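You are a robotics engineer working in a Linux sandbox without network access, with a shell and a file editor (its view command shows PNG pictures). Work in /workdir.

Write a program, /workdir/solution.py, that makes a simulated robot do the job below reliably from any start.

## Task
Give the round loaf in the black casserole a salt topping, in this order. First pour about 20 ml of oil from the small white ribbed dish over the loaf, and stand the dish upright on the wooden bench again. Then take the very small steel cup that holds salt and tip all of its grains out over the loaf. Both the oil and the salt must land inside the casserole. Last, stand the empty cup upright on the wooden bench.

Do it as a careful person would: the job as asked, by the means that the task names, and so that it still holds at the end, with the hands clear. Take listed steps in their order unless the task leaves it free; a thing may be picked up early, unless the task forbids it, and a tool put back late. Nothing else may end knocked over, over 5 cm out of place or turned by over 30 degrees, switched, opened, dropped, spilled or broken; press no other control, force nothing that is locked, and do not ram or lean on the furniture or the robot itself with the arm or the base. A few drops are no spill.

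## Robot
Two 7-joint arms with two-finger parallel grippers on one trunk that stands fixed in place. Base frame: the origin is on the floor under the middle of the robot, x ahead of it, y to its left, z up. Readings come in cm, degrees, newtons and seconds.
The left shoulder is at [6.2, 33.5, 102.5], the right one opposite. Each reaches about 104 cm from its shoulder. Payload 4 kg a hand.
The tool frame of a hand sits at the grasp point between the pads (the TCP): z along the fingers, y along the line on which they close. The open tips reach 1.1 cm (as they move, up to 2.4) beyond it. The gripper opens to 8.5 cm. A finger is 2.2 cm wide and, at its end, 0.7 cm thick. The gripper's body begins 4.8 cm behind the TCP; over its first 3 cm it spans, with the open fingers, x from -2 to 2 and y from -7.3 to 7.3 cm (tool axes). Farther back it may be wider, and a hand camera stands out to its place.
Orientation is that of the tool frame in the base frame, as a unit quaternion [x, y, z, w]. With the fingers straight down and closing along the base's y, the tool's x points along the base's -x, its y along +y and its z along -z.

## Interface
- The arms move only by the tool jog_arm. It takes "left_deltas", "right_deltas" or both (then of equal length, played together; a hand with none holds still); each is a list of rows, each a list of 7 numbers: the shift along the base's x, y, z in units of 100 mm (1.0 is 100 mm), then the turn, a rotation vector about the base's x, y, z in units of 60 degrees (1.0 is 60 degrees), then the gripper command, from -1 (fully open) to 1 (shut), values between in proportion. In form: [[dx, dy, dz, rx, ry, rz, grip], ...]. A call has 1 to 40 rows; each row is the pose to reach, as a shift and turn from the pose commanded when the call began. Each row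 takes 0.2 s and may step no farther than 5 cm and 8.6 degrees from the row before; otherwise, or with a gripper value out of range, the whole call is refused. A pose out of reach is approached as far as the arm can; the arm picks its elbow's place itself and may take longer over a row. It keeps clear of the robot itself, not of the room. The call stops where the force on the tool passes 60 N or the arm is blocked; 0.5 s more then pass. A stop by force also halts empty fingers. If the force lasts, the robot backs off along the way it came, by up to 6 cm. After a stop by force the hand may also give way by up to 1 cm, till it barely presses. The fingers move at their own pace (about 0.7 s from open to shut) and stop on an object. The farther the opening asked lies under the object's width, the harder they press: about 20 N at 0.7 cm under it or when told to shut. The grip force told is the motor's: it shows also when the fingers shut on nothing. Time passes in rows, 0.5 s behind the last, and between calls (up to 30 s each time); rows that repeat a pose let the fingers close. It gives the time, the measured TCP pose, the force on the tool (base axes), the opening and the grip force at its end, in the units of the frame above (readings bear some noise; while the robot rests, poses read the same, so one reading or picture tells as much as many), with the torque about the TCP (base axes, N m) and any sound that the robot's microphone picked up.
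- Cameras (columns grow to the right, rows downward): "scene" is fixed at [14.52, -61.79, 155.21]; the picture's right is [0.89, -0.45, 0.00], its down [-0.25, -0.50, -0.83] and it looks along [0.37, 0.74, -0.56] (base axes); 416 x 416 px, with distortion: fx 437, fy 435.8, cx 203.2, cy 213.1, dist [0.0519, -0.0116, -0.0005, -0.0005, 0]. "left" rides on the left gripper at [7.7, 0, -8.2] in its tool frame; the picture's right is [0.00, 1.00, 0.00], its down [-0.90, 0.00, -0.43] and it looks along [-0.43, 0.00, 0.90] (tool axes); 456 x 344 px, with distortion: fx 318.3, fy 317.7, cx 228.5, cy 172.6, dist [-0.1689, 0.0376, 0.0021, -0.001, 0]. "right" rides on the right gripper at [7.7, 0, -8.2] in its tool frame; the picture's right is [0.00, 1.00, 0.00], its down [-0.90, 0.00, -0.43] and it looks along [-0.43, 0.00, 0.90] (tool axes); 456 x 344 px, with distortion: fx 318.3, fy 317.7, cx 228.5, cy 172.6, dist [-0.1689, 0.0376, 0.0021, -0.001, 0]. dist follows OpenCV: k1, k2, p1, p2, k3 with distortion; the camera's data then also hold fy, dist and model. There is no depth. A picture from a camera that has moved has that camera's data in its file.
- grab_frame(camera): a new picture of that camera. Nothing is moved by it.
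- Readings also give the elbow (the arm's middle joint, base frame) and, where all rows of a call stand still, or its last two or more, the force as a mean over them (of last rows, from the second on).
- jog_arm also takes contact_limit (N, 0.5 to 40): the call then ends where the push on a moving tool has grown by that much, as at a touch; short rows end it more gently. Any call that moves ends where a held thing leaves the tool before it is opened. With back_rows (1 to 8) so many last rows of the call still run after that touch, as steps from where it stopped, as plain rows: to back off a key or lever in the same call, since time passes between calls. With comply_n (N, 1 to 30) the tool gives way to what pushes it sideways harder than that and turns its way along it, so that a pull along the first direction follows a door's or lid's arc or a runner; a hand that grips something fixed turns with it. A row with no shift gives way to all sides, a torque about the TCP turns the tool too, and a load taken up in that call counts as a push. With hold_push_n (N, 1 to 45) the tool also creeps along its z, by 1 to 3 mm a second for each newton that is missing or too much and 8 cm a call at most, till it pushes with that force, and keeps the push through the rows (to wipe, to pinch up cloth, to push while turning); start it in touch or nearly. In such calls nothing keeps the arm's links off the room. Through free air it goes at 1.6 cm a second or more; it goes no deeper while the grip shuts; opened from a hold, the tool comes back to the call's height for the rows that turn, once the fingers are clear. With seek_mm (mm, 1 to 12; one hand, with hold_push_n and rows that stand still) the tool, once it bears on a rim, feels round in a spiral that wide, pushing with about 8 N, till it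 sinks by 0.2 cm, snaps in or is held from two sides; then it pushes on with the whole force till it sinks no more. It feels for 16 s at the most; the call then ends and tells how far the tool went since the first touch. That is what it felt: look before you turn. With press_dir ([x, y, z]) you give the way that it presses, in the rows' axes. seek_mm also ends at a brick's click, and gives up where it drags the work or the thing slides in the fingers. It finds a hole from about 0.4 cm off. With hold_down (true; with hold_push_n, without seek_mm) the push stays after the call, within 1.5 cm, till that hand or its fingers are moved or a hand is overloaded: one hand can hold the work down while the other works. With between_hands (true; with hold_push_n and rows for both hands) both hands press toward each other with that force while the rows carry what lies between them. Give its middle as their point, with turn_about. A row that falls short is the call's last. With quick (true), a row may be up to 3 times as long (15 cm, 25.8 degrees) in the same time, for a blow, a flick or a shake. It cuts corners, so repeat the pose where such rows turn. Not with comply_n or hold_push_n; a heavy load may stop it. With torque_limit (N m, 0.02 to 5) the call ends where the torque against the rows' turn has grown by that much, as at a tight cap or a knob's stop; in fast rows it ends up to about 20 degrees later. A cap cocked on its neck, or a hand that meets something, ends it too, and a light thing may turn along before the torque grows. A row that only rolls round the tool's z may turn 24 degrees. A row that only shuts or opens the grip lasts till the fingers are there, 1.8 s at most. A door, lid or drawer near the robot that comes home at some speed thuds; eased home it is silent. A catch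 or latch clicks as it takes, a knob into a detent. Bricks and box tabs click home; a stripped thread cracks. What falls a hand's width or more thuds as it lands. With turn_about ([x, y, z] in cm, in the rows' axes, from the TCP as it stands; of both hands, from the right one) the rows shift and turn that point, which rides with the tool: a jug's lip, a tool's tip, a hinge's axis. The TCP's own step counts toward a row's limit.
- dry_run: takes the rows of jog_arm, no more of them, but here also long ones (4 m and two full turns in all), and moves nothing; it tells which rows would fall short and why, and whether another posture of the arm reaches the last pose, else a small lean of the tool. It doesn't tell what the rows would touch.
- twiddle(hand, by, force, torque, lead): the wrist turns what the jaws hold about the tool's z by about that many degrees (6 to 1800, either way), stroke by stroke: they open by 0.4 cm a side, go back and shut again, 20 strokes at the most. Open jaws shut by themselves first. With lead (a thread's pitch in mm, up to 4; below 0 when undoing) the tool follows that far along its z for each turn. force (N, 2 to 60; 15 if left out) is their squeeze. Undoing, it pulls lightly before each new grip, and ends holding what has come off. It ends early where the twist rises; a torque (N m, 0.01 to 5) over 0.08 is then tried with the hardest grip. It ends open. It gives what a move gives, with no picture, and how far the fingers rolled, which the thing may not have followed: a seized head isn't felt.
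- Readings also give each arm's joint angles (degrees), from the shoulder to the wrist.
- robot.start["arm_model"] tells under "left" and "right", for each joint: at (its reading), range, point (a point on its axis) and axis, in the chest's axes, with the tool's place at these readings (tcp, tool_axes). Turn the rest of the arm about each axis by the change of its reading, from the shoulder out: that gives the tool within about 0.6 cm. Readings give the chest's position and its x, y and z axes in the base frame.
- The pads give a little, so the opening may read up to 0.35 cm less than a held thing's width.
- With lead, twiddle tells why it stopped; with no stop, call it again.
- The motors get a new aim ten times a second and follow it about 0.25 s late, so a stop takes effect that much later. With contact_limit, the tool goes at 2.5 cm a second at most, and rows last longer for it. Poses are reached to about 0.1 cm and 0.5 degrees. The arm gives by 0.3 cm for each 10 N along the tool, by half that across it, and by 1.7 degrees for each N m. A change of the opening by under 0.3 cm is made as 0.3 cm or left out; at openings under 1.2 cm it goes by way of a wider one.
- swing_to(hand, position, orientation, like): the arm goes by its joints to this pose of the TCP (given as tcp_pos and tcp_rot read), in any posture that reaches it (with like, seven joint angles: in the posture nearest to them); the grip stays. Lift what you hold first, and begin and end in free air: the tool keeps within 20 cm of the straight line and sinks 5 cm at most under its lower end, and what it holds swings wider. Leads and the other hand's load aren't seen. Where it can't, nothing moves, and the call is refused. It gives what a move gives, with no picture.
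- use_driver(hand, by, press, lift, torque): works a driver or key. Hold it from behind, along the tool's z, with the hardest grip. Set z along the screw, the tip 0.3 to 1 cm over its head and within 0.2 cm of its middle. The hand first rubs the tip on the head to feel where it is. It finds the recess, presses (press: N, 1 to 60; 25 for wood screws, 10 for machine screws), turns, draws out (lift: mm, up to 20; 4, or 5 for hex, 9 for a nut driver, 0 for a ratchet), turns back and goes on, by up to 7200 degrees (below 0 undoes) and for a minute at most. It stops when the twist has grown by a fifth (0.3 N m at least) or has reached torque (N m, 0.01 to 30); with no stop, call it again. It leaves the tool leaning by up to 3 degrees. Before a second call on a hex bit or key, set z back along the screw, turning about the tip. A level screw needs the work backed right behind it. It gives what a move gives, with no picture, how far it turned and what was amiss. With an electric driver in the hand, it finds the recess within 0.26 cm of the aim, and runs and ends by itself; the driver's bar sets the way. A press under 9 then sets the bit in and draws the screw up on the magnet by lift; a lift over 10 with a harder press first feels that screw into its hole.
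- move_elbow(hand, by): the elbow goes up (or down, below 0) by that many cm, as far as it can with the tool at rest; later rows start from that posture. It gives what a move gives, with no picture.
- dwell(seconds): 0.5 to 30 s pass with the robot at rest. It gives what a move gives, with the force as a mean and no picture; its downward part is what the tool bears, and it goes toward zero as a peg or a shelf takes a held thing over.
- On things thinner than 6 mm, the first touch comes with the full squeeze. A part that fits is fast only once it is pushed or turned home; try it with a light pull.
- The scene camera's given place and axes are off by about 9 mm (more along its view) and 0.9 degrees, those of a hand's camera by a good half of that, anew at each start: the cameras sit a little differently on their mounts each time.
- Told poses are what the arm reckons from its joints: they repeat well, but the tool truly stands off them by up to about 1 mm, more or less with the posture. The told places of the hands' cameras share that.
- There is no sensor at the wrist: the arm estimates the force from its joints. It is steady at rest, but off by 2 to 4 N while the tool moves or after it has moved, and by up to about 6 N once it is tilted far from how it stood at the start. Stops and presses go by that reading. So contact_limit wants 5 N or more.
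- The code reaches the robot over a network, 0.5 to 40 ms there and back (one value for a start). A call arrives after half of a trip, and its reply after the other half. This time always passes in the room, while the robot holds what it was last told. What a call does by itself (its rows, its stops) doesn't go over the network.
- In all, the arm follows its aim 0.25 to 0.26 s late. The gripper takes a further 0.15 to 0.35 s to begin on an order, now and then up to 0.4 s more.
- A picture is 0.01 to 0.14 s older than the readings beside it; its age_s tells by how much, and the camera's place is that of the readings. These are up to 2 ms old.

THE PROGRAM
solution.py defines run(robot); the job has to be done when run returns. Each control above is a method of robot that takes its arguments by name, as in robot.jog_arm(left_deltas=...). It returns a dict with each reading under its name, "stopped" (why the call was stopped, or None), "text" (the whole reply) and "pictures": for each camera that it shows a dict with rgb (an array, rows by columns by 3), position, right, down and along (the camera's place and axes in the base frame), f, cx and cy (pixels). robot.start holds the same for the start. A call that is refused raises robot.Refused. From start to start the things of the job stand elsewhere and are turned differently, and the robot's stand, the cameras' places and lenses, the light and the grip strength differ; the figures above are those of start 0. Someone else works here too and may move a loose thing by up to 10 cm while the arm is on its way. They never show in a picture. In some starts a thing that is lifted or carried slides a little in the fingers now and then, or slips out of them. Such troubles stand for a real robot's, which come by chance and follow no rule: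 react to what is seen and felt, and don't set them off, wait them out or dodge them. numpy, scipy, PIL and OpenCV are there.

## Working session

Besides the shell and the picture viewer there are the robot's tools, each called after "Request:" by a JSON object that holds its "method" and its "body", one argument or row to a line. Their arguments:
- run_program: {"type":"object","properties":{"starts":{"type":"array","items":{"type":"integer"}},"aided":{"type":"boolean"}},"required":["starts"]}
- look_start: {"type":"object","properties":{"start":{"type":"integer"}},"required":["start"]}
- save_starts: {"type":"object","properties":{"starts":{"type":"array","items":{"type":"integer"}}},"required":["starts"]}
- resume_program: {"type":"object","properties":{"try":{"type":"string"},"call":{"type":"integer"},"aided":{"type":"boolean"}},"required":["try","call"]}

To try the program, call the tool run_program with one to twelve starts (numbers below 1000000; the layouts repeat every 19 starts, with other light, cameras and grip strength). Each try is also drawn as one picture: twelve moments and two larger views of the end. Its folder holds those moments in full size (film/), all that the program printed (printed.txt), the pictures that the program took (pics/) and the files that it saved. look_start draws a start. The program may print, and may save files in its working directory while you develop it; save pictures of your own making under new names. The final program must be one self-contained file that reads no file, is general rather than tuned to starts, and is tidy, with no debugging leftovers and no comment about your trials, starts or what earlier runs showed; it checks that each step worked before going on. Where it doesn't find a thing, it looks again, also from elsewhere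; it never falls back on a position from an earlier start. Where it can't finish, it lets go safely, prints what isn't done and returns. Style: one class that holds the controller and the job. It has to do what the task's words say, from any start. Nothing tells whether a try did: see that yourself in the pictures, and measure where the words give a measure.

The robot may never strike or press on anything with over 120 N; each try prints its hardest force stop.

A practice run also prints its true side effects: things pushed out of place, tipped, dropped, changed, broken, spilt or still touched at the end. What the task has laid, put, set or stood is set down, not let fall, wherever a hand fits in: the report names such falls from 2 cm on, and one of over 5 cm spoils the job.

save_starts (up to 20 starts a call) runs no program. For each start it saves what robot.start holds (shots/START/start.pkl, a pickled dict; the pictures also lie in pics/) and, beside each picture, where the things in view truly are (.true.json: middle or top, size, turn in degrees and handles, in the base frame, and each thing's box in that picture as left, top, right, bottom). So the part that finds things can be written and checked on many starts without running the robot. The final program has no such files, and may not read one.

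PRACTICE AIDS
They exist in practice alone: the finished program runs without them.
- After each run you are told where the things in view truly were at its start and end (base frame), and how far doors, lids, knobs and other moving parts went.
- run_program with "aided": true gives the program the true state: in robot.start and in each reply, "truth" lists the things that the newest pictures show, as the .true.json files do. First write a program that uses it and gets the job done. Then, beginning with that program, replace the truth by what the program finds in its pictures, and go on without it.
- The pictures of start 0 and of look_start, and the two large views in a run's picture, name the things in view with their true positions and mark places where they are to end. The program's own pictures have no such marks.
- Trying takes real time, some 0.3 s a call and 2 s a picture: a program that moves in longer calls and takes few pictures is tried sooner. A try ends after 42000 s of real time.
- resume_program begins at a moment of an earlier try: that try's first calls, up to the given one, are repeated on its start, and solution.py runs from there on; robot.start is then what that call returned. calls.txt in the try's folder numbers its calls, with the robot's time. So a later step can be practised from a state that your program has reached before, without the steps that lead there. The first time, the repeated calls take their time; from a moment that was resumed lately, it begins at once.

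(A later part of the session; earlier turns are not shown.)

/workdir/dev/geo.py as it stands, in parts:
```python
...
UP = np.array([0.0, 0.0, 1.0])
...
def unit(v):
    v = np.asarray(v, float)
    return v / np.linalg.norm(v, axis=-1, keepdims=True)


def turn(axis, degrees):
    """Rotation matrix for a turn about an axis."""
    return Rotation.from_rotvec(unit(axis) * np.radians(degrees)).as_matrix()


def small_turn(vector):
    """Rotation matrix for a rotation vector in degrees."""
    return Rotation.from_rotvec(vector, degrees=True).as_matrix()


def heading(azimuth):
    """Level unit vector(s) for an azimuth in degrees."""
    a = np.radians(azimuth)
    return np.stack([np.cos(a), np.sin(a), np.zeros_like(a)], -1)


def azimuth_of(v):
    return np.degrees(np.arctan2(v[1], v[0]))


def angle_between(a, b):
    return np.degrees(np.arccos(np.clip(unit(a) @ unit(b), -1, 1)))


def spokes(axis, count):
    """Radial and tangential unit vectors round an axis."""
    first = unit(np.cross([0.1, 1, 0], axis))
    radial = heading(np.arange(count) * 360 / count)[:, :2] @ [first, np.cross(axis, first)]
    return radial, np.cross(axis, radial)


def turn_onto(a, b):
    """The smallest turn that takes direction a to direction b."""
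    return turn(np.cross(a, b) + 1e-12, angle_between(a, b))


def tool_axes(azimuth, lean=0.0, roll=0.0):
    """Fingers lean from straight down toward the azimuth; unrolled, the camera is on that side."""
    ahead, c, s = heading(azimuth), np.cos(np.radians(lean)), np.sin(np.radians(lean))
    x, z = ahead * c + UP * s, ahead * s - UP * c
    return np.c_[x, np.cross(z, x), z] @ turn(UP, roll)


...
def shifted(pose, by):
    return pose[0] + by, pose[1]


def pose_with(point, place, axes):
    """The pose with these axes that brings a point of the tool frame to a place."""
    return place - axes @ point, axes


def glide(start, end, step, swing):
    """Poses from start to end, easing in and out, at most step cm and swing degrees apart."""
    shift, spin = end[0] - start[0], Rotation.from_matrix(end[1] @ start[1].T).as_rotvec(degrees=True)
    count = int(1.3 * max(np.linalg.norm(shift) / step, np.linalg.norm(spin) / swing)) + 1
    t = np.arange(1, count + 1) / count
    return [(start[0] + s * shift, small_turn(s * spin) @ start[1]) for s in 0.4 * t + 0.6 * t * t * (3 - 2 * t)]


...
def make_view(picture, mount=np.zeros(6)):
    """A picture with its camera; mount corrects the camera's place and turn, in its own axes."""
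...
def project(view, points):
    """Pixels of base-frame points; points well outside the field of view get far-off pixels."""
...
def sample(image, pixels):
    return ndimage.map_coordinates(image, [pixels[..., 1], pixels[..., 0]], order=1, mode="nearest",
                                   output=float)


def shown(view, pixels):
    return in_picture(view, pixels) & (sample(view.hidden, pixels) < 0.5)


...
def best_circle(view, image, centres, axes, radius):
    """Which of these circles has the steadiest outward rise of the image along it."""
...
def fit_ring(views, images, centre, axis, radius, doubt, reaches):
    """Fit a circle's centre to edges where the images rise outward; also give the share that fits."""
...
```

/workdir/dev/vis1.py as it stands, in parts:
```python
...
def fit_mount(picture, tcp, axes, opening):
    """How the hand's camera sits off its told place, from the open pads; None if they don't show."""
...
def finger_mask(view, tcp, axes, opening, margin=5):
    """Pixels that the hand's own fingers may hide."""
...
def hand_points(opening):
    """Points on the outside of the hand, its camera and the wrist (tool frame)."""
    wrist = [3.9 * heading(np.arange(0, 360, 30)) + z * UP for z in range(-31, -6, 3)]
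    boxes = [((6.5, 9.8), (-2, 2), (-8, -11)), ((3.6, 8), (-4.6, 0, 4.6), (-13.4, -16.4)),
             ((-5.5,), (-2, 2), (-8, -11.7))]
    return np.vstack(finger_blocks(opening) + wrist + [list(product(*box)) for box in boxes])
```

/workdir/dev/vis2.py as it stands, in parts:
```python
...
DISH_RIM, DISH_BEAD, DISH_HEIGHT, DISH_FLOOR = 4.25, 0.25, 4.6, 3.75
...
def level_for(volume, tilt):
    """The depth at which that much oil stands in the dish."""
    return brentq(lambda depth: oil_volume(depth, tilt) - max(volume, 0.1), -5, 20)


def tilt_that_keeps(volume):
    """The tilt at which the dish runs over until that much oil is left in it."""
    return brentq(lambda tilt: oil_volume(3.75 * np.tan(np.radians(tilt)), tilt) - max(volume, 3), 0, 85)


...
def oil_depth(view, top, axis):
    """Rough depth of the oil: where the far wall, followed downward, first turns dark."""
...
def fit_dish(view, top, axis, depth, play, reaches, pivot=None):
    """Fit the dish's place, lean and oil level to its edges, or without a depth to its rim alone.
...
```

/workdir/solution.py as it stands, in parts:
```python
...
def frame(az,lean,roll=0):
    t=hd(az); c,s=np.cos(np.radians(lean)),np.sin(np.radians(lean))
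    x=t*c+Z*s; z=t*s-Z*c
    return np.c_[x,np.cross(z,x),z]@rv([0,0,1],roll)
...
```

```bash
cd /workdir; cat > dev/vis3.py <<'EOF'


# ---------------------------------------------------------------- things on the bench

POT_RIM, POT_HEIGHT = 12.1, 11.1
CUP_RIM, CUP_HEIGHT = 2.68, 3.1
CELL = 0.3
PLAN = np.mgrid[10:90:CELL, -80:80:CELL].transpose(1, 2, 0)


def tints(rgb):
    """Redness, yellowness and brightness of each pixel, as logarithms."""
    r, g, b = np.log(cv2.GaussianBlur(rgb, (0, 0), 1.0).astype(np.float32) + 4).transpose(2, 0, 1)
    return np.stack([r - g, g - b, g])


def wood_tint(rgb):
    """The tint of the bench in a picture that shows much of it."""
    red, yellow, bright = tint = tints(rgb)
    likely = (yellow > 0.35) & (red > 0.08) & (bright > np.median(bright)) & (rgb[..., 0] < 250)
    return np.median(tint[:, likely], axis=1)


def sort_colours(view, wood):
    """Mark the view's pixels as grey, oil or wood, judged against this camera's wood colour."""
    red, yellow, bright = tints(view.rgb) - wood[:, None, None]
    view.yellow = 100 * yellow
    view.grey = yellow < -0.25
    view.oil = (yellow > -0.15) & (red < -0.12) & (bright < 0.0) & (view.rgb[..., 0] < 240)
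    view.wood = ~view.grey & ~view.oil & (bright > -0.9) & (red < 0.2)


def hide_drum(view, top, axis, radius, height):
    """Add a held round thing to what hides the bench in a view."""
    ring = top + (radius + 0.4) * spokes(axis, 24)[0]
    pixels = np.clip(project(view, np.r_[ring, ring - height * axis]), -2000, 2000).astype(np.int32)
    view.hidden = cv2.fillConvexPoly(view.hidden.astype(np.uint8), cv2.convexHull(pixels), 1) > 0


def plan_view(view, z, *masks):
    """Masks of the picture laid on the level plane at height z; the first result is what is seen."""
    pixels = project(view, np.dstack([PLAN, np.full(PLAN.shape[:2], z)])).astype(np.float32)
    seen, *laid = (cv2.remap(mask.astype(np.float32), pixels, None, cv2.INTER_LINEAR)
                   for mask in (~view.hidden, *masks))
    return [seen] + [layer * seen for layer in laid]


def ring_share(layer, seen, inner, outer):
    """For each cell, the share of the ring round it that the layer covers."""
    n = int(outer / CELL)
    r = CELL * np.hypot(*np.mgrid[-n:n + 1, -n:n + 1])
    ring = ((r >= inner) & (r <= outer)).astype(np.float32)
    covered, visible = (cv2.filter2D(m, -1, ring / ring.sum(), borderType=cv2.BORDER_CONSTANT)
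                        for m in (layer, seen))
    return covered / np.maximum(visible, 0.6)


def best_cells(score, z, least):
    """Up to three places where a score peaks, the best first."""
    peaks = np.argwhere((score > least) & (score == ndimage.maximum_filter(score, 15)))
    peaks = sorted(peaks, key=lambda cell: -score[tuple(cell)])[:3]
    return [np.r_[PLAN[tuple(cell)], z] for cell in peaks]


def find_pot(views, heights):
    """The middle of the casserole's rim, or None: a pale ring of that size with no wood in it."""
    best, centre = 0.25, None
    for z in heights:
        seen, grey, wood = np.mean([plan_view(view, z, view.grey, view.wood) for view in views], axis=0)
        score = (ring_share(grey, seen, POT_RIM - 1.2, POT_RIM - 0.2) - ring_share(wood, seen, 6, POT_RIM - 1)
                 - ring_share(grey, seen, POT_RIM + 0.4, POT_RIM + 1.4))
        if score.max() > best:
            best, centre = score.max(), best_cells(score, z, 0)[0]
    if centre is None:
        return None
    centre, support = fit_ring(views, [view.yellow for view in views], centre, UP, POT_RIM, 1.5, (9, 6, 4, 3))
    DEBUG.append(('pot', best, support))
    return centre if support > 0.35 else None


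def find_handles(views, pot):
    """The direction in which the casserole's two black handles lie."""
    azimuths = np.arange(0, 360, 3)
    points = pot + 14.6 * heading(azimuths) - 1.2 * UP
    dark = sum((sample(view.rgb[..., 0], project(view, points)) < 70) & shown(view, project(view, points))
               for view in views)
    both_ends = ndimage.gaussian_filter1d(dark.reshape(2, -1).sum(0).astype(float), 4, mode="wrap")
    return heading(azimuths[both_ends.argmax()])


def find_cup(view, bench):
    """The cup with the middle of its rim as top, or None: a small grey disc with wood round it."""
    z = bench + CUP_HEIGHT
    seen, grey, wood = plan_view(view, z, view.grey, view.wood)
    score = ring_share(grey, seen, 0, CUP_RIM - 0.4) * ring_share(wood, seen, CUP_RIM + 0.2, CUP_RIM + 1.0)
    warmth = view.rgb[..., 0].astype(np.float32) - view.rgb[..., 2]
    for guess in best_cells(score, z, 0.35):
        size = view.lens[0, 0] / np.linalg.norm(guess - view.eye)
        top, support = fit_ring([view], [warmth], guess, UP, CUP_RIM, np.array([1, 1, 0.4]),
                                (0.6 * size, 0.3 * size, 3, 3))
        DEBUG.append(('cup', score.max(), support))
        if support > 0.6 and abs(top[2] - z) < 1.2:
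            return SimpleNamespace(top=top)
    return None


def find_dish(view, bench):
    """The dish as fit_dish gives it, or None: a white ring round oil, with wood outside."""
    z = bench + DISH_HEIGHT
    seen, grey, wood, oil = plan_view(view, z, view.grey, view.wood, view.oil)
    score = (ring_share(grey, seen, DISH_RIM - 0.3, DISH_RIM + 0.2)
             * ring_share(wood, seen, DISH_RIM + 0.5, DISH_RIM + 1.2)
             * np.minimum(ring_share(oil, seen, 0, DISH_RIM - 0.6) / 0.15, 1))
    for guess in best_cells(score, z, 0.15):
        size = view.lens[0, 0] / np.linalg.norm(guess - view.eye)
        top = fit_dish(view, guess, UP, None, (1, 0.4, 0.05, 1), (0.7 * size, 0.35 * size, 3)).top
        dish = fit_dish(view, top, UP, oil_depth(view, top, UP), (0.3, 0.4, 0.05, 0.5), (4, 3, 2.5))
        DEBUG.append(('dish', score.max(), dish.rim_support, dish.oil_support))
        if dish.rim_support > 0.6 and abs(dish.top[2] - z) < 1.2:
            return dish
    return None


def count_grains(view, top, axis):
    """How many pale specks of a grain's size show inside the tipped cup."""
    return 0
EOF
cat > dev/job.py <<'EOF'


# ---------------------------------------------------------------- the job

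OIL_ML = 20.0
SIDES = {"left": 1, "right": -1}
CAMERA, WRIST = np.array([7.7, 0, -8.2]), np.array([0, 0, -31.0])
TALLEST, TRAVEL = 21.0, 26.0    # over the bench: the things that stand on it, the TCP on its way
TOUCH = 8.0                     # newtons that end a move near the bench
SLIDE = 0.7                     # cm that a thing may slide in the fingers before it is taken anew


class SaltTopping:
    """Pours oil, then salt, over the loaf. A RuntimeError means that the job can't go on."""

    def __init__(self, robot):
        self.robot, self.now = robot, robot.start
        self.jaws = dict.fromkeys(SIDES, -1.0)
        self.mount, self.wood = {}, {}
        self.pot = self.handles = self.bench = None
        self.bare_bench = np.zeros(PLAN.shape[:2], bool)
        self.grip = None
        self.undone = ["pour the oil", "stand the dish on the bench", "tip out the salt",
                       "stand the cup on the bench"]

    def run(self):
        try:
            dish, cup = self.take_stock()
            self.do_oil(dish)
            self.do_salt(cup)
        except (RuntimeError, self.robot.Refused) as trouble:
            print(f"Stopping: {trouble}")
            self.let_go_safely()
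        print("Not done: " + "; ".join(self.undone) if self.undone else "Done.")

    def tick_off(self, step):
        if step in self.undone:
            self.undone.remove(step)

    # ------------------------------------------------------------ moving

    def pose(self, hand):
        return np.array(self.now[hand + "_tcp_pos"]), Rotation.from_quat(self.now[hand + "_tcp_rot"]).as_matrix()

    def opening(self, hand):
        return self.now[hand + "_grip_width"]

    def rows(self, hand, poses):
        place, axes = self.pose(hand)
        rows, last = [], np.zeros(3)
        for position, orientation in poses:
            spin = Rotation.from_matrix(orientation @ axes.T).as_rotvec(degrees=True)
            last = min(spin, spin - 360 * unit(spin + 1e-9), key=lambda s: np.linalg.norm(s - last))
            rows.append([float(v) for v in (*(position - place) / 10, *last / 60, self.jaws[hand])])
        return {hand + "_deltas": rows}

    def is_at(self, hand, pose):
        place, axes = self.pose(hand)
        off = Rotation.from_matrix(axes @ pose[1].T).magnitude()
        return np.linalg.norm(place - pose[0]) < 0.6 and np.degrees(off) < 2.5

    def play(self, hand, poses, **options):
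        """Run through poses that lie a row apart; whether the hand got to the last."""
        for first in range(0, len(poses), 40):
            part = poses[first:first + 40]
            self.now = self.robot.jog_arm(**self.rows(hand, part), **options)
            if self.now["stopped"] or not self.is_at(hand, part[-1]):
                return False
        return True

    def move(self, hand, *goals, step=4.0, swing=7.5, **options):
        """Go straight to one goal after the other; whether the hand got to the last."""
        for goal in goals:
            for _ in range(2):
                arrived = self.play(hand, glide(self.pose(hand), goal, step, swing) + [goal], **options)
                if arrived or self.now["stopped"]:
                    break
            if not arrived:
                return False
        return True

    def must_move(self, hand, *goals, **options):
        if not self.move(hand, *goals, **options):
            raise RuntimeError(f"the {hand} hand didn't get where it was sent ({self.now['stopped']})")

    def reachable(self, hand, poses):
        shoulder = np.array([6.2, 33.5 * SIDES[hand], 102.5])
        if not all(24.5 < np.linalg.norm(place + axes @ WRIST - shoulder) < 73 for place, axes in poses):
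            return False
        return not any("fall short" in key for key in self.robot.dry_run(**self.rows(hand, poses)))

    def set_jaws(self, hand, opening):
        self.jaws[hand] = float(np.clip((4.3 - opening) / 4.24, -1, 1))
        self.play(hand, [self.pose(hand)] * 3)

    def overhead(self, pose):
        """The pose lifted or lowered to the height at which the hands travel."""
        return shifted(pose, (self.bench + TRAVEL - pose[0][2]) * UP)

    def park(self, hand):
        place, axes = self.pose(hand)
        facing_forward = axes[0, 0] > -0.5
        rest = np.array([33.0, 42.0 * SIDES[hand], 123.0]), tool_axes(0, 20) if facing_forward else axes
        self.must_move(hand, (np.r_[place[:2], max(place[2], 115)], axes), rest)

    # ------------------------------------------------------------ looking

    def view_of(self, hand, picture):
        view = make_view(picture, self.mount[hand])
        view.hidden = finger_mask(view, *self.pose(hand), self.opening(hand))
        sort_colours(view, self.wood[hand])
        return view

    def look(self, hand):
        return self.view_of(hand, self.robot.grab_frame(camera=hand)["pictures"][hand])

    def look_down(self, hand, place, height=36.5):
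        """A picture from straight above a place."""
        here, axes = self.pose(hand)
        if axes[0, 0] < -0.5:
            self.must_move(hand, (np.r_[36, 28 * SIDES[hand], here[2]], tool_axes(180 + 90 * SIDES[hand])))
        self.must_move(hand, pose_with(CAMERA, np.r_[place[:2], self.bench + height], tool_axes(0, 25)))
        return self.look(hand)

    def note_bare_bench(self, view):
        self.bare_bench |= plan_view(view, self.bench, view.wood)[1] > 0.6

    def take_stock(self):
        """Calibrate the hand cameras, find the casserole, and give first guesses for dish and cup."""
        views = []
        for hand in SIDES:
            picture = self.robot.start["pictures"][hand]
            mount = fit_mount(picture, *self.pose(hand), self.opening(hand))
            self.mount[hand] = np.zeros(6) if mount is None else mount
            self.wood[hand] = wood_tint(picture["rgb"])
            views.append(self.view_of(hand, picture))
        for shift in ([0, 0, 5], [0, 12, 0], [0, -24, 0], None):
            self.pot = find_pot(views, np.arange(88, 109, 2.0))
            if self.pot is not None:
                break
            if shift is None:
                raise RuntimeError("the casserole isn't to be seen")
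            for hand in SIDES if shift[1] > 0 else reversed(SIDES):
                self.move(hand, shifted(self.pose(hand), shift))
            views = [self.look(hand) for hand in SIDES]
        self.handles, self.bench = find_handles(views, self.pot), self.pot[2] - POT_HEIGHT
        for view in views:
            self.note_bare_bench(view)
        return [next((thing.top for thing in (find(view, self.bench) for view in order) if thing),
                     self.pot + [-4, aside, 0])
                for find, order, aside in ((find_dish, views[::-1], -32), (find_cup, views, 22))]

    def search(self, find, guess, name):
        """Look for a thing from above, first at the guess; give the hand on its side, and the thing."""
        side = 1 if guess[1] > self.pot[1] else -1
        places = [guess] + [self.pot + [ahead, way * aside, 0] for way in (side, -side)
                            for ahead, aside in ((-6, 22), (2, 32), (-10, 36), (-2, 48), (-14, 6))]
        for place in places:
            for _ in range(3):
                hand, idle = ("left", "right") if place[1] > self.pot[1] else ("right", "left")
                if abs(self.pose(idle)[0][1]) < 40:
                    self.park(idle)
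                view = self.look_down(hand, np.minimum(place, [self.pot[0] + 5, 80, 0]))
                self.note_bare_bench(view)
                thing = find(view, self.bench)
                if thing is None:
                    break
                if np.linalg.norm((thing.top - place)[:2]) < 5:
                    return hand, thing
                place = thing.top
        raise RuntimeError(f"{name} isn't to be seen standing on the bench")

    def check_pot(self, hand, radius, height):
        """With the hand over the casserole, see where it stands now."""
        hover = self.pose(hand)
        for shift in ([0, 0, 0], [-3, 0, 7], [-3, 9, 7], [-3, -9, 7]):
            if any(shift):
                self.move(hand, shifted(hover, shift), step=2.0)
            view = self.look(hand)
            hide_drum(view, *self.held(), radius, height)
            pot = find_pot([view], [self.pot[2]])
            if pot is not None and abs(pot[2] - self.pot[2]) < 1.5:
                self.pot[:2] = pot[:2]
                return
        raise RuntimeError("the casserole isn't to be seen any more")

    # ------------------------------------------------------------ room for the hand

    def room_map(self, own_place, own_radius):
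        """For each cell of the plan, the distance to the foot of the nearest other thing."""
        bare = ndimage.binary_opening(self.bare_bench, iterations=2)
        columns = np.flatnonzero(bare.any(0))
        edge = np.c_[bare[:, columns].argmax(0), columns].astype(np.float32)
        dx, dy, x0, y0 = cv2.fitLine(edge, cv2.DIST_L1, 0, 0.01, 0.01).ravel()
        x, y = np.indices(bare.shape)
        free = (self.bare_bench | (x < x0 + 4 + (y - y0) * dx / dy)
                | (np.linalg.norm(PLAN - self.pot[:2], axis=2) < POT_RIM + 2.5)
                | (np.linalg.norm(PLAN - own_place[:2], axis=2) < own_radius + 1.2))
        return CELL * ndimage.distance_transform_edt(~ndimage.binary_opening(~free, iterations=3))

    def clearance(self, room, poses, opening):
        """Least distance of the hand from the casserole and from other things, which may flare."""
        outline = hand_points(opening)
        points = np.vstack([place + outline @ axes.T for place, axes in poses])
        height = points[:, 2] - self.bench
        others = sample(room, ((points[:, :2] - PLAN[0, 0]) / CELL)[:, ::-1]) - np.minimum(0.25 * height, 2.4)
        others = np.where(height > TALLEST, np.maximum(others, height - TALLEST), others)
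        off = points - self.pot
        wall = np.linalg.norm(off[:, :2], axis=1) - POT_RIM - 0.1 - 0.08 * np.minimum(off[:, 2], 0)
        handles = np.hypot(np.abs(off @ self.handles) - 12.2,
                           np.maximum(np.abs(off @ np.cross(UP, self.handles)) - 2, 0)) - 3.4
        beside = np.minimum(wall, np.maximum(handles, -3.5 - off[:, 2]))
        pot = np.where(off[:, 2] > 0, np.hypot(np.maximum(beside, 0), off[:, 2]), beside)
        return min(others.min(), pot.min())

    # ------------------------------------------------------------ taking and standing down

    def way_out(self, grip, at):
        """Poses from a thing on the bench up to the travel height."""
        lifted = shifted(at, UP)
        clear = shifted(lifted, grip.exit * 11 / grip.exit[2])
        return [at, lifted, shifted(lifted, 5 * grip.exit), clear, self.overhead(clear)]

    def choose_grip(self, hand, thing, grips, name):
        """Of the grips that the arm can reach, the one with most room and least awkwardness."""
        room = self.room_map(thing.top, grips[0].radius)
        for grip in grips:
            grip.way = self.way_out(grip, pose_with(grip.top, thing.top, grip.axes))
            swept = [pose for a, b in zip(grip.way, grip.way[1:]) for pose in [a] + glide(a, b, 4, 90)]
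            grip.room = self.clearance(room, swept, grip.opening)
        for grip in sorted(grips, key=lambda g: g.awkward - min(g.room, 2.5)):
            if grip.room > -2 and self.reachable(hand, grip.way[::-1]):
                grip.hand, grip.axis, grip.home = hand, UP @ grip.axes, thing.top
                return grip
        raise RuntimeError(f"there is no room to take {name}")

    def close_in(self, find, grips_for, guess, name):
        """Bring the open fingers round a thing, following it if it is moved; give it as last seen."""
        for _ in range(6):
            hand, thing = self.search(find, guess, name)
            grip = self.grip = self.choose_grip(hand, thing, grips_for(hand, thing), name)
            self.must_move(hand, grip.way[-1])
            self.set_jaws(hand, grip.opening)
            for stops, step in ((slice(3, 1, -1), 2.0), (slice(1, None, -1), 0.6)):
                arrived = self.move(hand, *grip.way[stops], step=step, contact_limit=TOUCH)
                seen = find(self.look(hand), self.bench)
                guess = seen.top if seen else guess
                if not arrived or seen is None or np.linalg.norm((seen.top - grip.home)[:2]) > 1.0:
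                    break
                grip.home = seen.top
                grip.way = self.way_out(grip, pose_with(grip.top, seen.top, grip.axes))
            else:
                if self.move(hand, grip.way[0], step=0.3, contact_limit=TOUCH):
                    return seen
            self.back_out()
        raise RuntimeError(f"the fingers can't be brought round {name}")

    def back_out(self):
        """Take the empty hand up along the way it came."""
        grip, self.grip = self.grip, None
        height = self.pose(grip.hand)[0][2]
        for pose in grip.way:
            if pose[0][2] > height + 0.3:
                self.move(grip.hand, pose, step=2.0)

    def holding(self):
        grip = self.grip
        return self.jaws[grip.hand] == 1 and grip.widths[0] < self.opening(grip.hand) < grip.widths[1]

    def held(self):
        """The top and the axis of the held thing in the base frame."""
        place, axes = self.pose(self.grip.hand)
        return place + axes @ self.grip.top, axes @ self.grip.axis

    def upright(self, swivel=0.0):
        """Tool axes at which the held thing is upright, swivelled from how it was taken."""
        grip = self.grip
        return turn(UP, swivel) @ turn_onto(grip.axes @ grip.axis, UP) @ grip.axes

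    def carry(self, *goals, step=2.0):
        """Move gently with the held thing; whether it is still held."""
        arrived = self.move(self.grip.hand, *goals, step=step, swing=5.0)
        if self.holding() and not arrived:
            raise RuntimeError(f"the hand was held up on its way ({self.now['stopped']})")
        return self.holding()

    def stand_down(self, refit):
        """Stand the held thing upright where it was taken and open the fingers."""
        grip = self.grip
        hand = grip.hand
        if self.pose(hand)[0][2] > grip.way[2][0][2] + 2:
            if np.linalg.norm((self.pose(hand)[0] - grip.way[-1][0])[:2]) > 1:
                self.carry(self.overhead(self.pose(hand)), grip.way[-1])
            self.carry(grip.way[3], grip.way[2])
        if self.holding():
            refit()
            at = pose_with(grip.top, grip.home, self.upright())
            if self.move(hand, shifted(at, UP), step=1.0, contact_limit=TOUCH):
                self.move(hand, shifted(at, -0.15 * UP), step=0.25, contact_limit=TOUCH)
        self.set_jaws(hand, grip.opening)

    def let_go_safely(self):
        try:
            if self.grip is not None:
                if self.holding():
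                    self.stand_down(refit=lambda: None)
                self.back_out()
        except (RuntimeError, self.robot.Refused) as trouble:
            print(f"The hand couldn't be cleared: {trouble}")

    # ------------------------------------------------------------ the oil

    def dish_grips(self, hand, dish):
        """Pinches of the dish's wall, as deep as the oil allows; it pours from the opposite side."""
        grips = []
        for azimuth, side in product(range(-60, 91, 15), (1, -1)):
            azimuth *= -SIDES[hand]
            axes, ahead = tool_axes(azimuth, 25), heading(azimuth)
            deep = np.clip(dish.depth - 0.25, 1.5, 2.5)
            top = (4.15 * side * axes[:, 1] + ahead * (ahead @ axes @ [0, 0, 1.6])
                   + UP * (deep + UP @ axes @ [-1.1, 0, 2.4]))
            grips.append(SimpleNamespace(
                axes=axes, top=top @ axes, side=side, exit=UP, opening=3.4, widths=(0.25, 1.5),
                radius=DISH_RIM + DISH_BEAD,
                awkward=abs(azimuth + 15 * SIDES[hand]) / 100 + 0.3 * (side * SIDES[hand] < 0)))
        return grips

    def lip_direction(self):
        """From the dish's middle to its pouring lip, in the tool frame."""
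        axis = self.grip.axis
        return unit(np.cross(axis, np.cross([0, self.grip.side, 0], axis)))

    def refit_dish(self, volume):
        """See how the dish sits in the fingers; a known volume pins its lean down. Gives the view."""
        grip = self.grip
        view, (place, axes), (top, axis) = self.look(grip.hand), self.pose(grip.hand), self.held()
        lip = axes @ self.lip_direction()
        leans = small_turn([sag * np.cross(axis, lip) + swing * lip
                            for sag, swing in product(range(-4, 17, 2), range(-12, 13, 3))])
        slides = np.arange(-0.4, 2.3, 0.2)
        tops = np.vstack([top + DISH_RIM * (leans @ lip - lip) - slide * UP for slide in slides])
        ups = np.tile(leans @ axis, (len(slides), 1))
        best = best_circle(view, -view.rgb[..., 2].astype(np.float32), tops - DISH_BEAD * ups, ups,
                           DISH_RIM + DISH_BEAD)
        depth = volume and level_for(volume, 0)
        dish = fit_dish(view, tops[best], ups[best], depth, (0.4, 0.6, 5, 0.01), (8, 5, 3, 2.5))
        DEBUG.append(('held dish', dish.rim_support, dish.oil_support))
        if dish.rim_support > 0.4:
            grip.top, grip.axis = (dish.top - place) @ axes, dish.axis @ axes
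        return view

    def dish_slide(self):
        """How far the dish's rim has sunk between the fingers since it was taken."""
        grip = self.grip
        at_pinch = grip.axes @ (grip.top - DISH_RIM * self.lip_direction())
        return grip.taken_at[2] - grip.way[0][0][2] - at_pinch[2]

    def gauge(self, view):
        """Millilitres in the held dish, or None if it has shifted in the fingers."""
        (top, axis), axes = self.held(), self.pose(self.grip.hand)[1]
        dish = fit_dish(view, top, axis, oil_depth(view, top, axis), (0.05, 0.05, 2, 0.5), (4, 3, 2.5),
                        pivot=top - DISH_RIM * axes @ self.lip_direction())
        DEBUG.append(('gauge', dish.rim_support, dish.oil_support, angle_between(dish.axis, axis), dish.volume))
        steady = dish.rim_support > 0.5 and dish.oil_support > 0.4 and angle_between(dish.axis, axis) < 2
        return dish.volume if steady else None

    def dish_tilted(self, swivel, tilt):
        """The pose that holds the dish's lip over the loaf at a tilt."""
        axes, lip = self.upright(swivel), self.lip_direction()
        out = axes @ lip
        return pose_with(self.grip.top + DISH_RIM * lip, self.pot - out + 5.5 * UP,
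                         turn(np.cross(UP, out), tilt) @ axes)

    def dish_over_pot(self, swivel):
        """A pose from which the camera sees the casserole past the held dish."""
        axes = self.upright(swivel)
        return self.overhead(pose_with(CAMERA, self.pot + 2 * axes @ self.lip_direction(), axes))

    def plan_oil(self, steepest):
        """The swivel about the upright with which the arm can pour."""
        grip = self.grip
        facing = azimuth_of(grip.axes[:, 2])
        for azimuth in (20, 40, 0, 60, -20, 80, -40):
            swivel = -azimuth * SIDES[grip.hand] - facing
            poses = [self.dish_over_pot(swivel)] + [self.dish_tilted(swivel, t) for t in (0, 20, 35, steepest)]
            if self.reachable(grip.hand, poses):
                return swivel
        raise RuntimeError("the arm can't reach over the loaf to pour the oil")

    def tip_dish(self, swivel, tilt):
        """Tilt the dish about its lip, let it run and level it again; whether it is still held."""
        down = np.r_[np.linspace(0, tilt - 10, 8)[1:], np.linspace(tilt - 10, tilt, 6)[1:], [tilt] * 20]
        for tilts in (down, np.r_[np.linspace(tilt, 0, 14)[1:], [0] * 7]):
            if not self.play(self.grip.hand, [self.dish_tilted(swivel, t) for t in tilts]):
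                return self.carry(self.dish_tilted(swivel, 0))
        return self.holding()

    def pour_from_dish(self, volume, target, fussy):
        """Lift the dish and pour until `target` is left in it, or until it has to be taken anew."""
        grip = self.grip

        def sits_well():
            view = self.refit_dish(volume)
            DEBUG.append(('slide', self.dish_slide()))
            return view if not fussy or self.dish_slide() < SLIDE else None

        if not (self.carry(*grip.way[1:3], step=0.8) and sits_well() and self.carry(grip.way[-1])):
            return volume
        steepest = tilt_that_keeps(target) + 6
        if not self.carry(self.dish_over_pot(self.plan_oil(steepest))) or not sits_well():
            return volume
        self.check_pot(grip.hand, grip.radius, DISH_HEIGHT)
        swivel = self.plan_oil(steepest)
        level = self.dish_tilted(swivel, 0)
        view = self.carry(self.overhead(level), level) and sits_well()
        reading = view and self.gauge(view)
        if not reading:
            return volume
        bias, tilt = volume - reading, tilt_that_keeps(target + 6)
        for _ in range(6):
            reading = self.tip_dish(swivel, tilt) and self.gauge(self.look(grip.hand))
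            if not reading:
                return None
            volume = reading + bias
            DEBUG.append(('poured', tilt, target + OIL_ML - volume))
            if volume < target + 1.5:
                break
            tilt += 0.85 * (tilt_that_keeps(target) - tilt_that_keeps(volume))
        return volume

    def do_oil(self, guess):
        full = None
        for attempt in range(6):
            dish = self.close_in(find_dish, self.dish_grips, guess, "the oil dish")
            grip, full = self.grip, full or dish.volume
            grip.taken_at = dish.top
            self.set_jaws(grip.hand, 0)
            left = dish.volume
            if self.holding():
                left = self.pour_from_dish(dish.volume, full - OIL_ML, fussy=attempt < 3)
            self.stand_down(lambda: self.refit_dish(left))
            self.move(grip.hand, grip.way[0], step=0.5, contact_limit=TOUCH)
            dish = find_dish(self.look(grip.hand), self.bench)
            self.back_out()
            dish = dish or self.search(find_dish, grip.home, "the oil dish")[1]
            guess, poured = dish.top, full - dish.volume
            if poured > 0.85 * OIL_ML:
                print(f"Poured {poured:.1f} ml of oil; the dish stands on the bench.")
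                self.tick_off("pour the oil")
                self.tick_off("stand the dish on the bench")
                return
        raise RuntimeError(f"only {poured:.0f} ml of oil could be poured")

    # ------------------------------------------------------------ the salt

    def cup_grips(self, hand, cup):
        """Grips across the cup's rim with the fingers slanted, their tips just off the bench."""
        grips = []
        for azimuth, lean, straight_up in product(range(-60, 91, 10), (36, 42, 50), (True, False)):
            axes = tool_axes(azimuth * SIDES[hand], lean)
            high = 0.35
            along = 2.0 - (CUP_HEIGHT - 0.35 - (high + 1.1) * axes[2, 0]) / -axes[2, 2]
            grips.append(SimpleNamespace(
                axes=axes, top=np.array([high, 0, along]), lean=lean, exit=UP if straight_up else -axes[:, 2],
                opening=6.7, widths=(4.2, 5.9), radius=CUP_RIM,
                awkward=abs(lean - 42) / 20 + abs(azimuth - 15) / 200 + 0.05 * (not straight_up)))
        return grips

    def refit_cup(self):
        """See where the cup sits between the fingers. Gives the view."""
        grip = self.grip
        view, (place, axes), (top, axis) = self.look(grip.hand), self.pose(grip.hand), self.held()
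        red = view.rgb[..., 0].astype(np.float32)
        tops = place + np.mgrid[-2:2:0.08, 0:1, -2:3:0.15].reshape(3, -1).T @ axes.T
        best = best_circle(view, red, tops, np.tile(axis, (len(tops), 1)), CUP_RIM)
        top, support = fit_ring([view], [red], tops[best], axis, CUP_RIM, 0.3, (4, 3))
        DEBUG.append(('held cup', (top - place) @ axes, support))
        if support > 0.4:
            grip.top = (top - place) @ axes
        return view

    def cup_poses(self, azimuth, stages):
        """Poses that hold the cup over the loaf at each lean and roll, the hand just clear of the rim."""
        outline, poses = hand_points(self.opening(self.grip.hand)), []
        for lean, roll in stages:
            place, axes = pose_with(self.grip.top, self.pot + 1.2 * heading(azimuth), tool_axes(azimuth, lean, roll))
            place[2] = self.pot[2] + max(6.0, 1.8 - (outline @ axes[2]).min())
            poses.append((place, axes))
        return poses

    def plan_salt(self):
        """Poses that roll the cup over, then raise the fingers until it is all but upside down."""
        grip = self.grip
        room = self.room_map(grip.home, grip.radius)
        for steepest, azimuth, roll in product((145, 135, 127), (-20, -35, 0, -50, 20), (178, -178)):
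            azimuth *= SIDES[grip.hand]
            rolled = [(25, 0), (25, roll / 2), (25, roll)]
            tipping = [(lean, roll) for lean in np.linspace(25, steepest - grip.lean, 32)[1:]]
            poses = self.cup_poses(azimuth, [(grip.lean, 0)] + rolled + tipping)
            hover = self.overhead(shifted(poses[0], -4 * heading(azimuth)))
            if (self.clearance(room, poses[::3], self.opening(grip.hand)) > 1
                    and self.reachable(grip.hand, [hover] + poses[:4] + poses[4::5])):
                return SimpleNamespace(hover=hover, rolling=poses[:4], tipping=poses[4:])
        raise RuntimeError("the arm can't turn the cup over above the loaf")

    def tip_out_cup(self, fussy):
        """Lift the cup and empty it over the loaf; whether it was seen empty."""
        grip = self.grip
        hand, taken = grip.hand, grip.top

        def sits_well():
            self.refit_cup()
            return not fussy or np.linalg.norm(grip.top - taken) < SLIDE

        if not (self.carry(*grip.way[1:3], step=0.8) and sits_well() and self.carry(*grip.way[3:])
                and self.carry(self.plan_salt().hover) and sits_well()):
            return False
        self.check_pot(hand, grip.radius, CUP_HEIGHT)
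        plan = self.plan_salt()
        empty = False
        if self.carry(*plan.rolling) and self.play(hand, plan.tipping + plan.tipping[-1:] * 4):
            tipped = plan.tipping[-1]
            self.look(hand)
            for stroke in (0.8, 1.2, 1.6, 1.6):
                out = stroke * unit(tipped[1] @ grip.axis * [1, 1, 0])
                self.play(hand, [shifted(tipped, k * out) for k in (1, -1) * 3 + (0,) * 4])
                empty = self.holding() and count_grains(self.look(hand), *self.held()) == 0
                if empty or not self.holding():
                    break
            self.play(hand, plan.tipping[::-2])
        self.move(hand, *plan.rolling[::-1])
        return empty

    def do_salt(self, guess):
        for attempt in range(6):
            self.close_in(find_cup, self.cup_grips, guess, "the salt cup")
            grip = self.grip
            self.set_jaws(grip.hand, 0)
            empty = self.holding() and self.tip_out_cup(fussy=attempt < 3)
            if empty:
                self.tick_off("tip out the salt")
            self.stand_down(self.refit_cup)
            self.back_out()
            guess = self.search(find_cup, grip.home, "the salt cup")[1].top
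            if empty:
                print("The salt is tipped out; the cup stands on the bench.")
                self.tick_off("stand the cup on the bench")
                self.park(grip.hand)
                return
        raise RuntimeError("the cup couldn't be emptied")


def run(robot):
    SaltTopping(robot).run()
EOF
cat > dev/spy.py <<'EOF'


# ======== development only
import pickle, time
class _Dbg(list):
    def append(self, x): print('    .', *[np.round(v, 2) if not isinstance(v, str) else v for v in x])
DEBUG = _Dbg()
np.set_printoptions(suppress=True, linewidth=170, precision=2)
def _truth(r):
    return {t['name']: t for t in r.get('truth') or []}
class _Spy:
    def __init__(s, r): s.r = r; s.start = r.start; s.Refused = r.Refused; s.n = 0; s.last = r.start; s.job = None; s.k = 0
    def rel(s, r):
        g = s.job.grip; out = ''
        if g is None or s.job.jaws[g.hand] != 1: return out
        T = _truth(r); n, h = ('oil dish', 2.3) if g.radius > 4 else ('steel measuring cup', 1.55)
        if n in T:
            p = np.array(s.last[g.hand + '_tcp_pos']); R = Rotation.from_quat(s.last[g.hand + '_tcp_rot']).as_matrix()
            out = f"TRUE mid {(np.array(T[n]['centre']) - p) @ R} tilt {T[n]['tilt']} | est mid {g.top - h * g.axis} tilt {angle_between(R @ g.axis, UP):.1f}"
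        return out
    def jog_arm(s, **k):
        s.last = r = s.r.jog_arm(**k); s.k += 1
        h = 'left' if 'left_deltas' in k else 'right'
        short = [v for q, v in r.items() if 'reach' in q]
        print(f"{s.k} t={r['clock']} {h[0]} n={len(k[h+'_deltas'])}", r[h + '_tcp_pos'], 'w', r[h + '_grip_width'], 'J', np.round(r[h + '_joint angles']).astype(int), s.rel(r), ('STOP ' + r['stopped'][:110] + str(r[h+'_force'])) if r['stopped'] else '', short or '', r.get('sound') or r.get('sounds') or '')
        return r
    def dry_run(s, **k):
        r = s.r.dry_run(**k); s.k += 1; print(s.k, 'dry', [v[:150] for q, v in r.items() if 'short' in q]); return r
    def dwell(s, **k):
        s.last = r = s.r.dwell(**k); s.k += 1; return r
    def grab_frame(s, camera):
        r = s.r.grab_frame(camera=camera); s.n += 1; s.k += 1; g = s.job.grip
        import sys; who = [sys._getframe(i).f_code.co_name for i in (2, 3)]
        pickle.dump(dict(r, now={k: v for k, v in s.last.items() if k not in ('pictures',)}, mount=s.job.mount[camera], wood=s.job.wood[camera], who=who, bench=s.job.bench,
                         grip=g and {k: v for k, v in vars(g).items()}), open(f'p{s.n:02d}.pkl', 'wb'))
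        print(s.k, f'PIC p{s.n:02d}', who); return r
def run(robot):
    spy = _Spy(robot); job = spy.job = SaltTopping(spy)
    choose = job.choose_grip
    def choose_grip(hand, thing, grips, name):
        pickle.dump(dict(room=job.room_map(thing.top, grips[0].radius), pot=job.pot, top=thing.top, handles=job.handles, bare=job.bare_bench), open(f'room{spy.n:02d}.pkl', 'wb'))
        g = choose(hand, thing, grips, name)
        print('GRIP', name, thing.top, 'az', round(azimuth_of(g.axes[:, 2])), 'lean', round(angle_between(g.axes[:, 2], -UP)), 'side', getattr(g, 'side', ''), 'exit', g.exit, 'room', round(g.room, 2), 'best', round(max(x.room for x in grips), 2), 'pot', job.pot, job.handles)
        return g
    job.choose_grip = choose_grip
    close = job.close_in
    def close_in(*a):
        t = close(*a); print('SEEN', a[-1], t.top, round(getattr(t, 'volume', 0), 1), 'force', job.now[job.grip.hand + '_grip_force']); return t
    job.close_in = close_in
    job.run()
EOF
cat > dev/mk.sh <<'EOF'
cd /workdir; cat dev/geo.py dev/vis1.py dev/vis2.py dev/vis3.py dev/job.py dev/spy.py > solution.py; python3 -c "import solution"
EOF
sh dev/mk.sh; wc solution.py
```

```text
 1080  6396 53101 solution.py
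```

Request:
{"method": "run_program", "body": {
  "starts": [8],
  "aided": true
}}

```text
start 8: the program ran to its end; ended at 243 s after 128 calls; force stops 0; side effects: none; picture: runs/009_start8/film.png
truly, at the start (base frame, cm): oil dish middle [47.8, -18.9, 89.3], turned -61.0 degrees; casserole middle [57.0, 7.0, 92.6], turned 0.0 degrees; steel measuring cup middle [43.2, 30.5, 88.5], turned 85.0 degrees; jar lid middle [50.4, 42.0, 102.7], turned -90.0 degrees; sourdough loaf middle [56.9, 7.0, 91.0]; cream mug middle [61.0, 40.4, 102.5], turned 100.0 degrees; wide starter jar middle [50.4, 42.0, 95.2], turned -90.0 degrees; small ribbed bowl lid middle [63.6, 36.9, 96.9], turned -90.0 degrees
truly, at the end (base frame, cm): oil dish middle [47.8, -18.9, 89.3], turned -60.0 degrees; casserole middle [57.0, 7.0, 92.6], turned 0.0 degrees; steel measuring cup middle [43.1, 30.9, 88.5], turned 81.0 degrees; jar lid middle [50.4, 42.0, 102.7], turned -90.0 degrees; wide starter jar middle [50.4, 42.0, 95.2], turned -90.0 degrees; cream mug middle [61.0, 40.4, 102.5], turned 100.0 degrees; salt jar lid middle [56.7, -47.0, 94.7], turned -90.0 degrees; small ribbed bowl lid middle [63.6, 36.9, 96.9], turned -90.0 degrees; salt jar middle [56.7, -47.0, 91.1], turned -90.0 degrees; small ribbed bowl middle [63.6, 36.9, 92.2], turned -90.0 degrees
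.7   
109 t=206.3 l n=2 [58.49, 6.38, 104.3] w 5.23 J [ -2  30 -50  84  38  56 143] TRUE mid [-0.61 -0.01  0.73] tilt 67 | est mid [-0.87 -0.    1.09] tilt 67.1   
110 t=210.3 l n=17 [58.46, 6.59, 104.48] w 5.23 J [  9  25 -29  84  23  51  65] TRUE mid [-0.76  0.01  0.74] tilt 47 | est mid [-0.87 -0.    1.09] tilt 47.4   
111 t=214.2 l n=17 [58.2, 6.43, 104.41] w 5.23 J [ 23  22  -9  85  10  49 -16] TRUE mid [-0.73 -0.06  0.77] tilt 17 | est mid [-0.87 -0.    1.09] tilt 17.0   
112 t=215.6 l n=4 [58.23, 6.51, 104.37] w 5.23 J [ 30  15  -1 105  23  19 -29] TRUE mid [-0.76 -0.07  0.75] tilt 1 | est mid [-0.87 -0.    1.09] tilt 0.4   
113 t=217.5 l n=7 [58.26, 6.53, 113.35] w 5.23 J [ 25  11  -6  93  14  35 -19] TRUE mid [-0.76 -0.05  0.73] tilt 0 | est mid [-0.87 -0.    1.09] tilt 0.2   
114 t=222.0 l n=20 [43.21, 30.88, 113.28] w 5.23 J [ 27 -10  -5 114  42  61 -77] TRUE mid [-0.66 -0.02  0.73] tilt 1 | est mid [-0.87 -0.    1.09] tilt 0.3   
115 t=224.3 l n=9 [43.17, 30.89, 101.43] w 5.23 J [  25   -2   -8  131   58   44 -104] TRUE mid [-0.73 -0.05  0.73] tilt 0 | est mid [-0.87 -0.    1.09] tilt 0.3   
116 t=225.9 l n=5 [43.22, 30.89, 95.5] w 5.23 J [  26    7   -8  138   74   40 -125] TRUE mid [-0.74 -0.07  0.68] tilt 0 | est mid [-0.87 -0.    1.09] tilt 0.2   
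117 PIC p26 ['refit_cup', 'stand_down']
    . held cup [ 0.18 -0.04 -0.05] 0.62
118 t=228.6 l n=8 [43.1, 30.77, 90.92] w 5.23 J [  26   15   -7  142   89   38 -145] TRUE mid [-0.73 -0.07  0.72] tilt 0 | est mid [-0.86 -0.04  1.1 ] tilt 0.4   
119 t=230.7 l n=8 [43.15, 30.85, 89.62] w 5.23 J [  27   18   -8  144   95   39 -152] TRUE mid [-0.7  -0.07  0.75] tilt 0 | est mid [-0.86 -0.04  1.1 ] tilt 0.3   
120 t=232.2 l n=3 [43.15, 30.85, 89.62] w 6.72 J [  27   18   -8  144   95   39 -152]    
121 t=233.2 l n=2 [43.25, 30.9, 90.55] w 6.72 J [  27   17   -7  142   91   39 -147]    
122 t=234.7 l n=5 [43.22, 30.92, 95.43] w 6.72 J [  25    7   -8  138   75   39 -126]    
123 t=236.2 l n=5 [43.15, 30.94, 101.47] w 6.72 J [  24   -2   -8  131   57   44 -103]    
124 t=238.5 l n=9 [43.23, 30.89, 113.33] w 6.72 J [ 24 -10  -6 114  41  60 -77]    
125 t=240.5 l n=7 [39.69, 30.87, 113.12] w 6.72 J [ 44 -18  26 109  16  64 -22]    
126 PIC p27 ['look_down', 'search']
    . cup 0.94 1.0
The salt is tipped out; the cup stands on the bench.
127 t=241.5 l n=2 [39.64, 30.96, 114.96] w 6.72 J [ 44 -18  25 106  16  67 -21]    
128 t=243.2 l n=6 [33.01, 41.97, 123.0] w 6.72 J [ 43 -26  34  90  17  91  -6]    
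Done.
```

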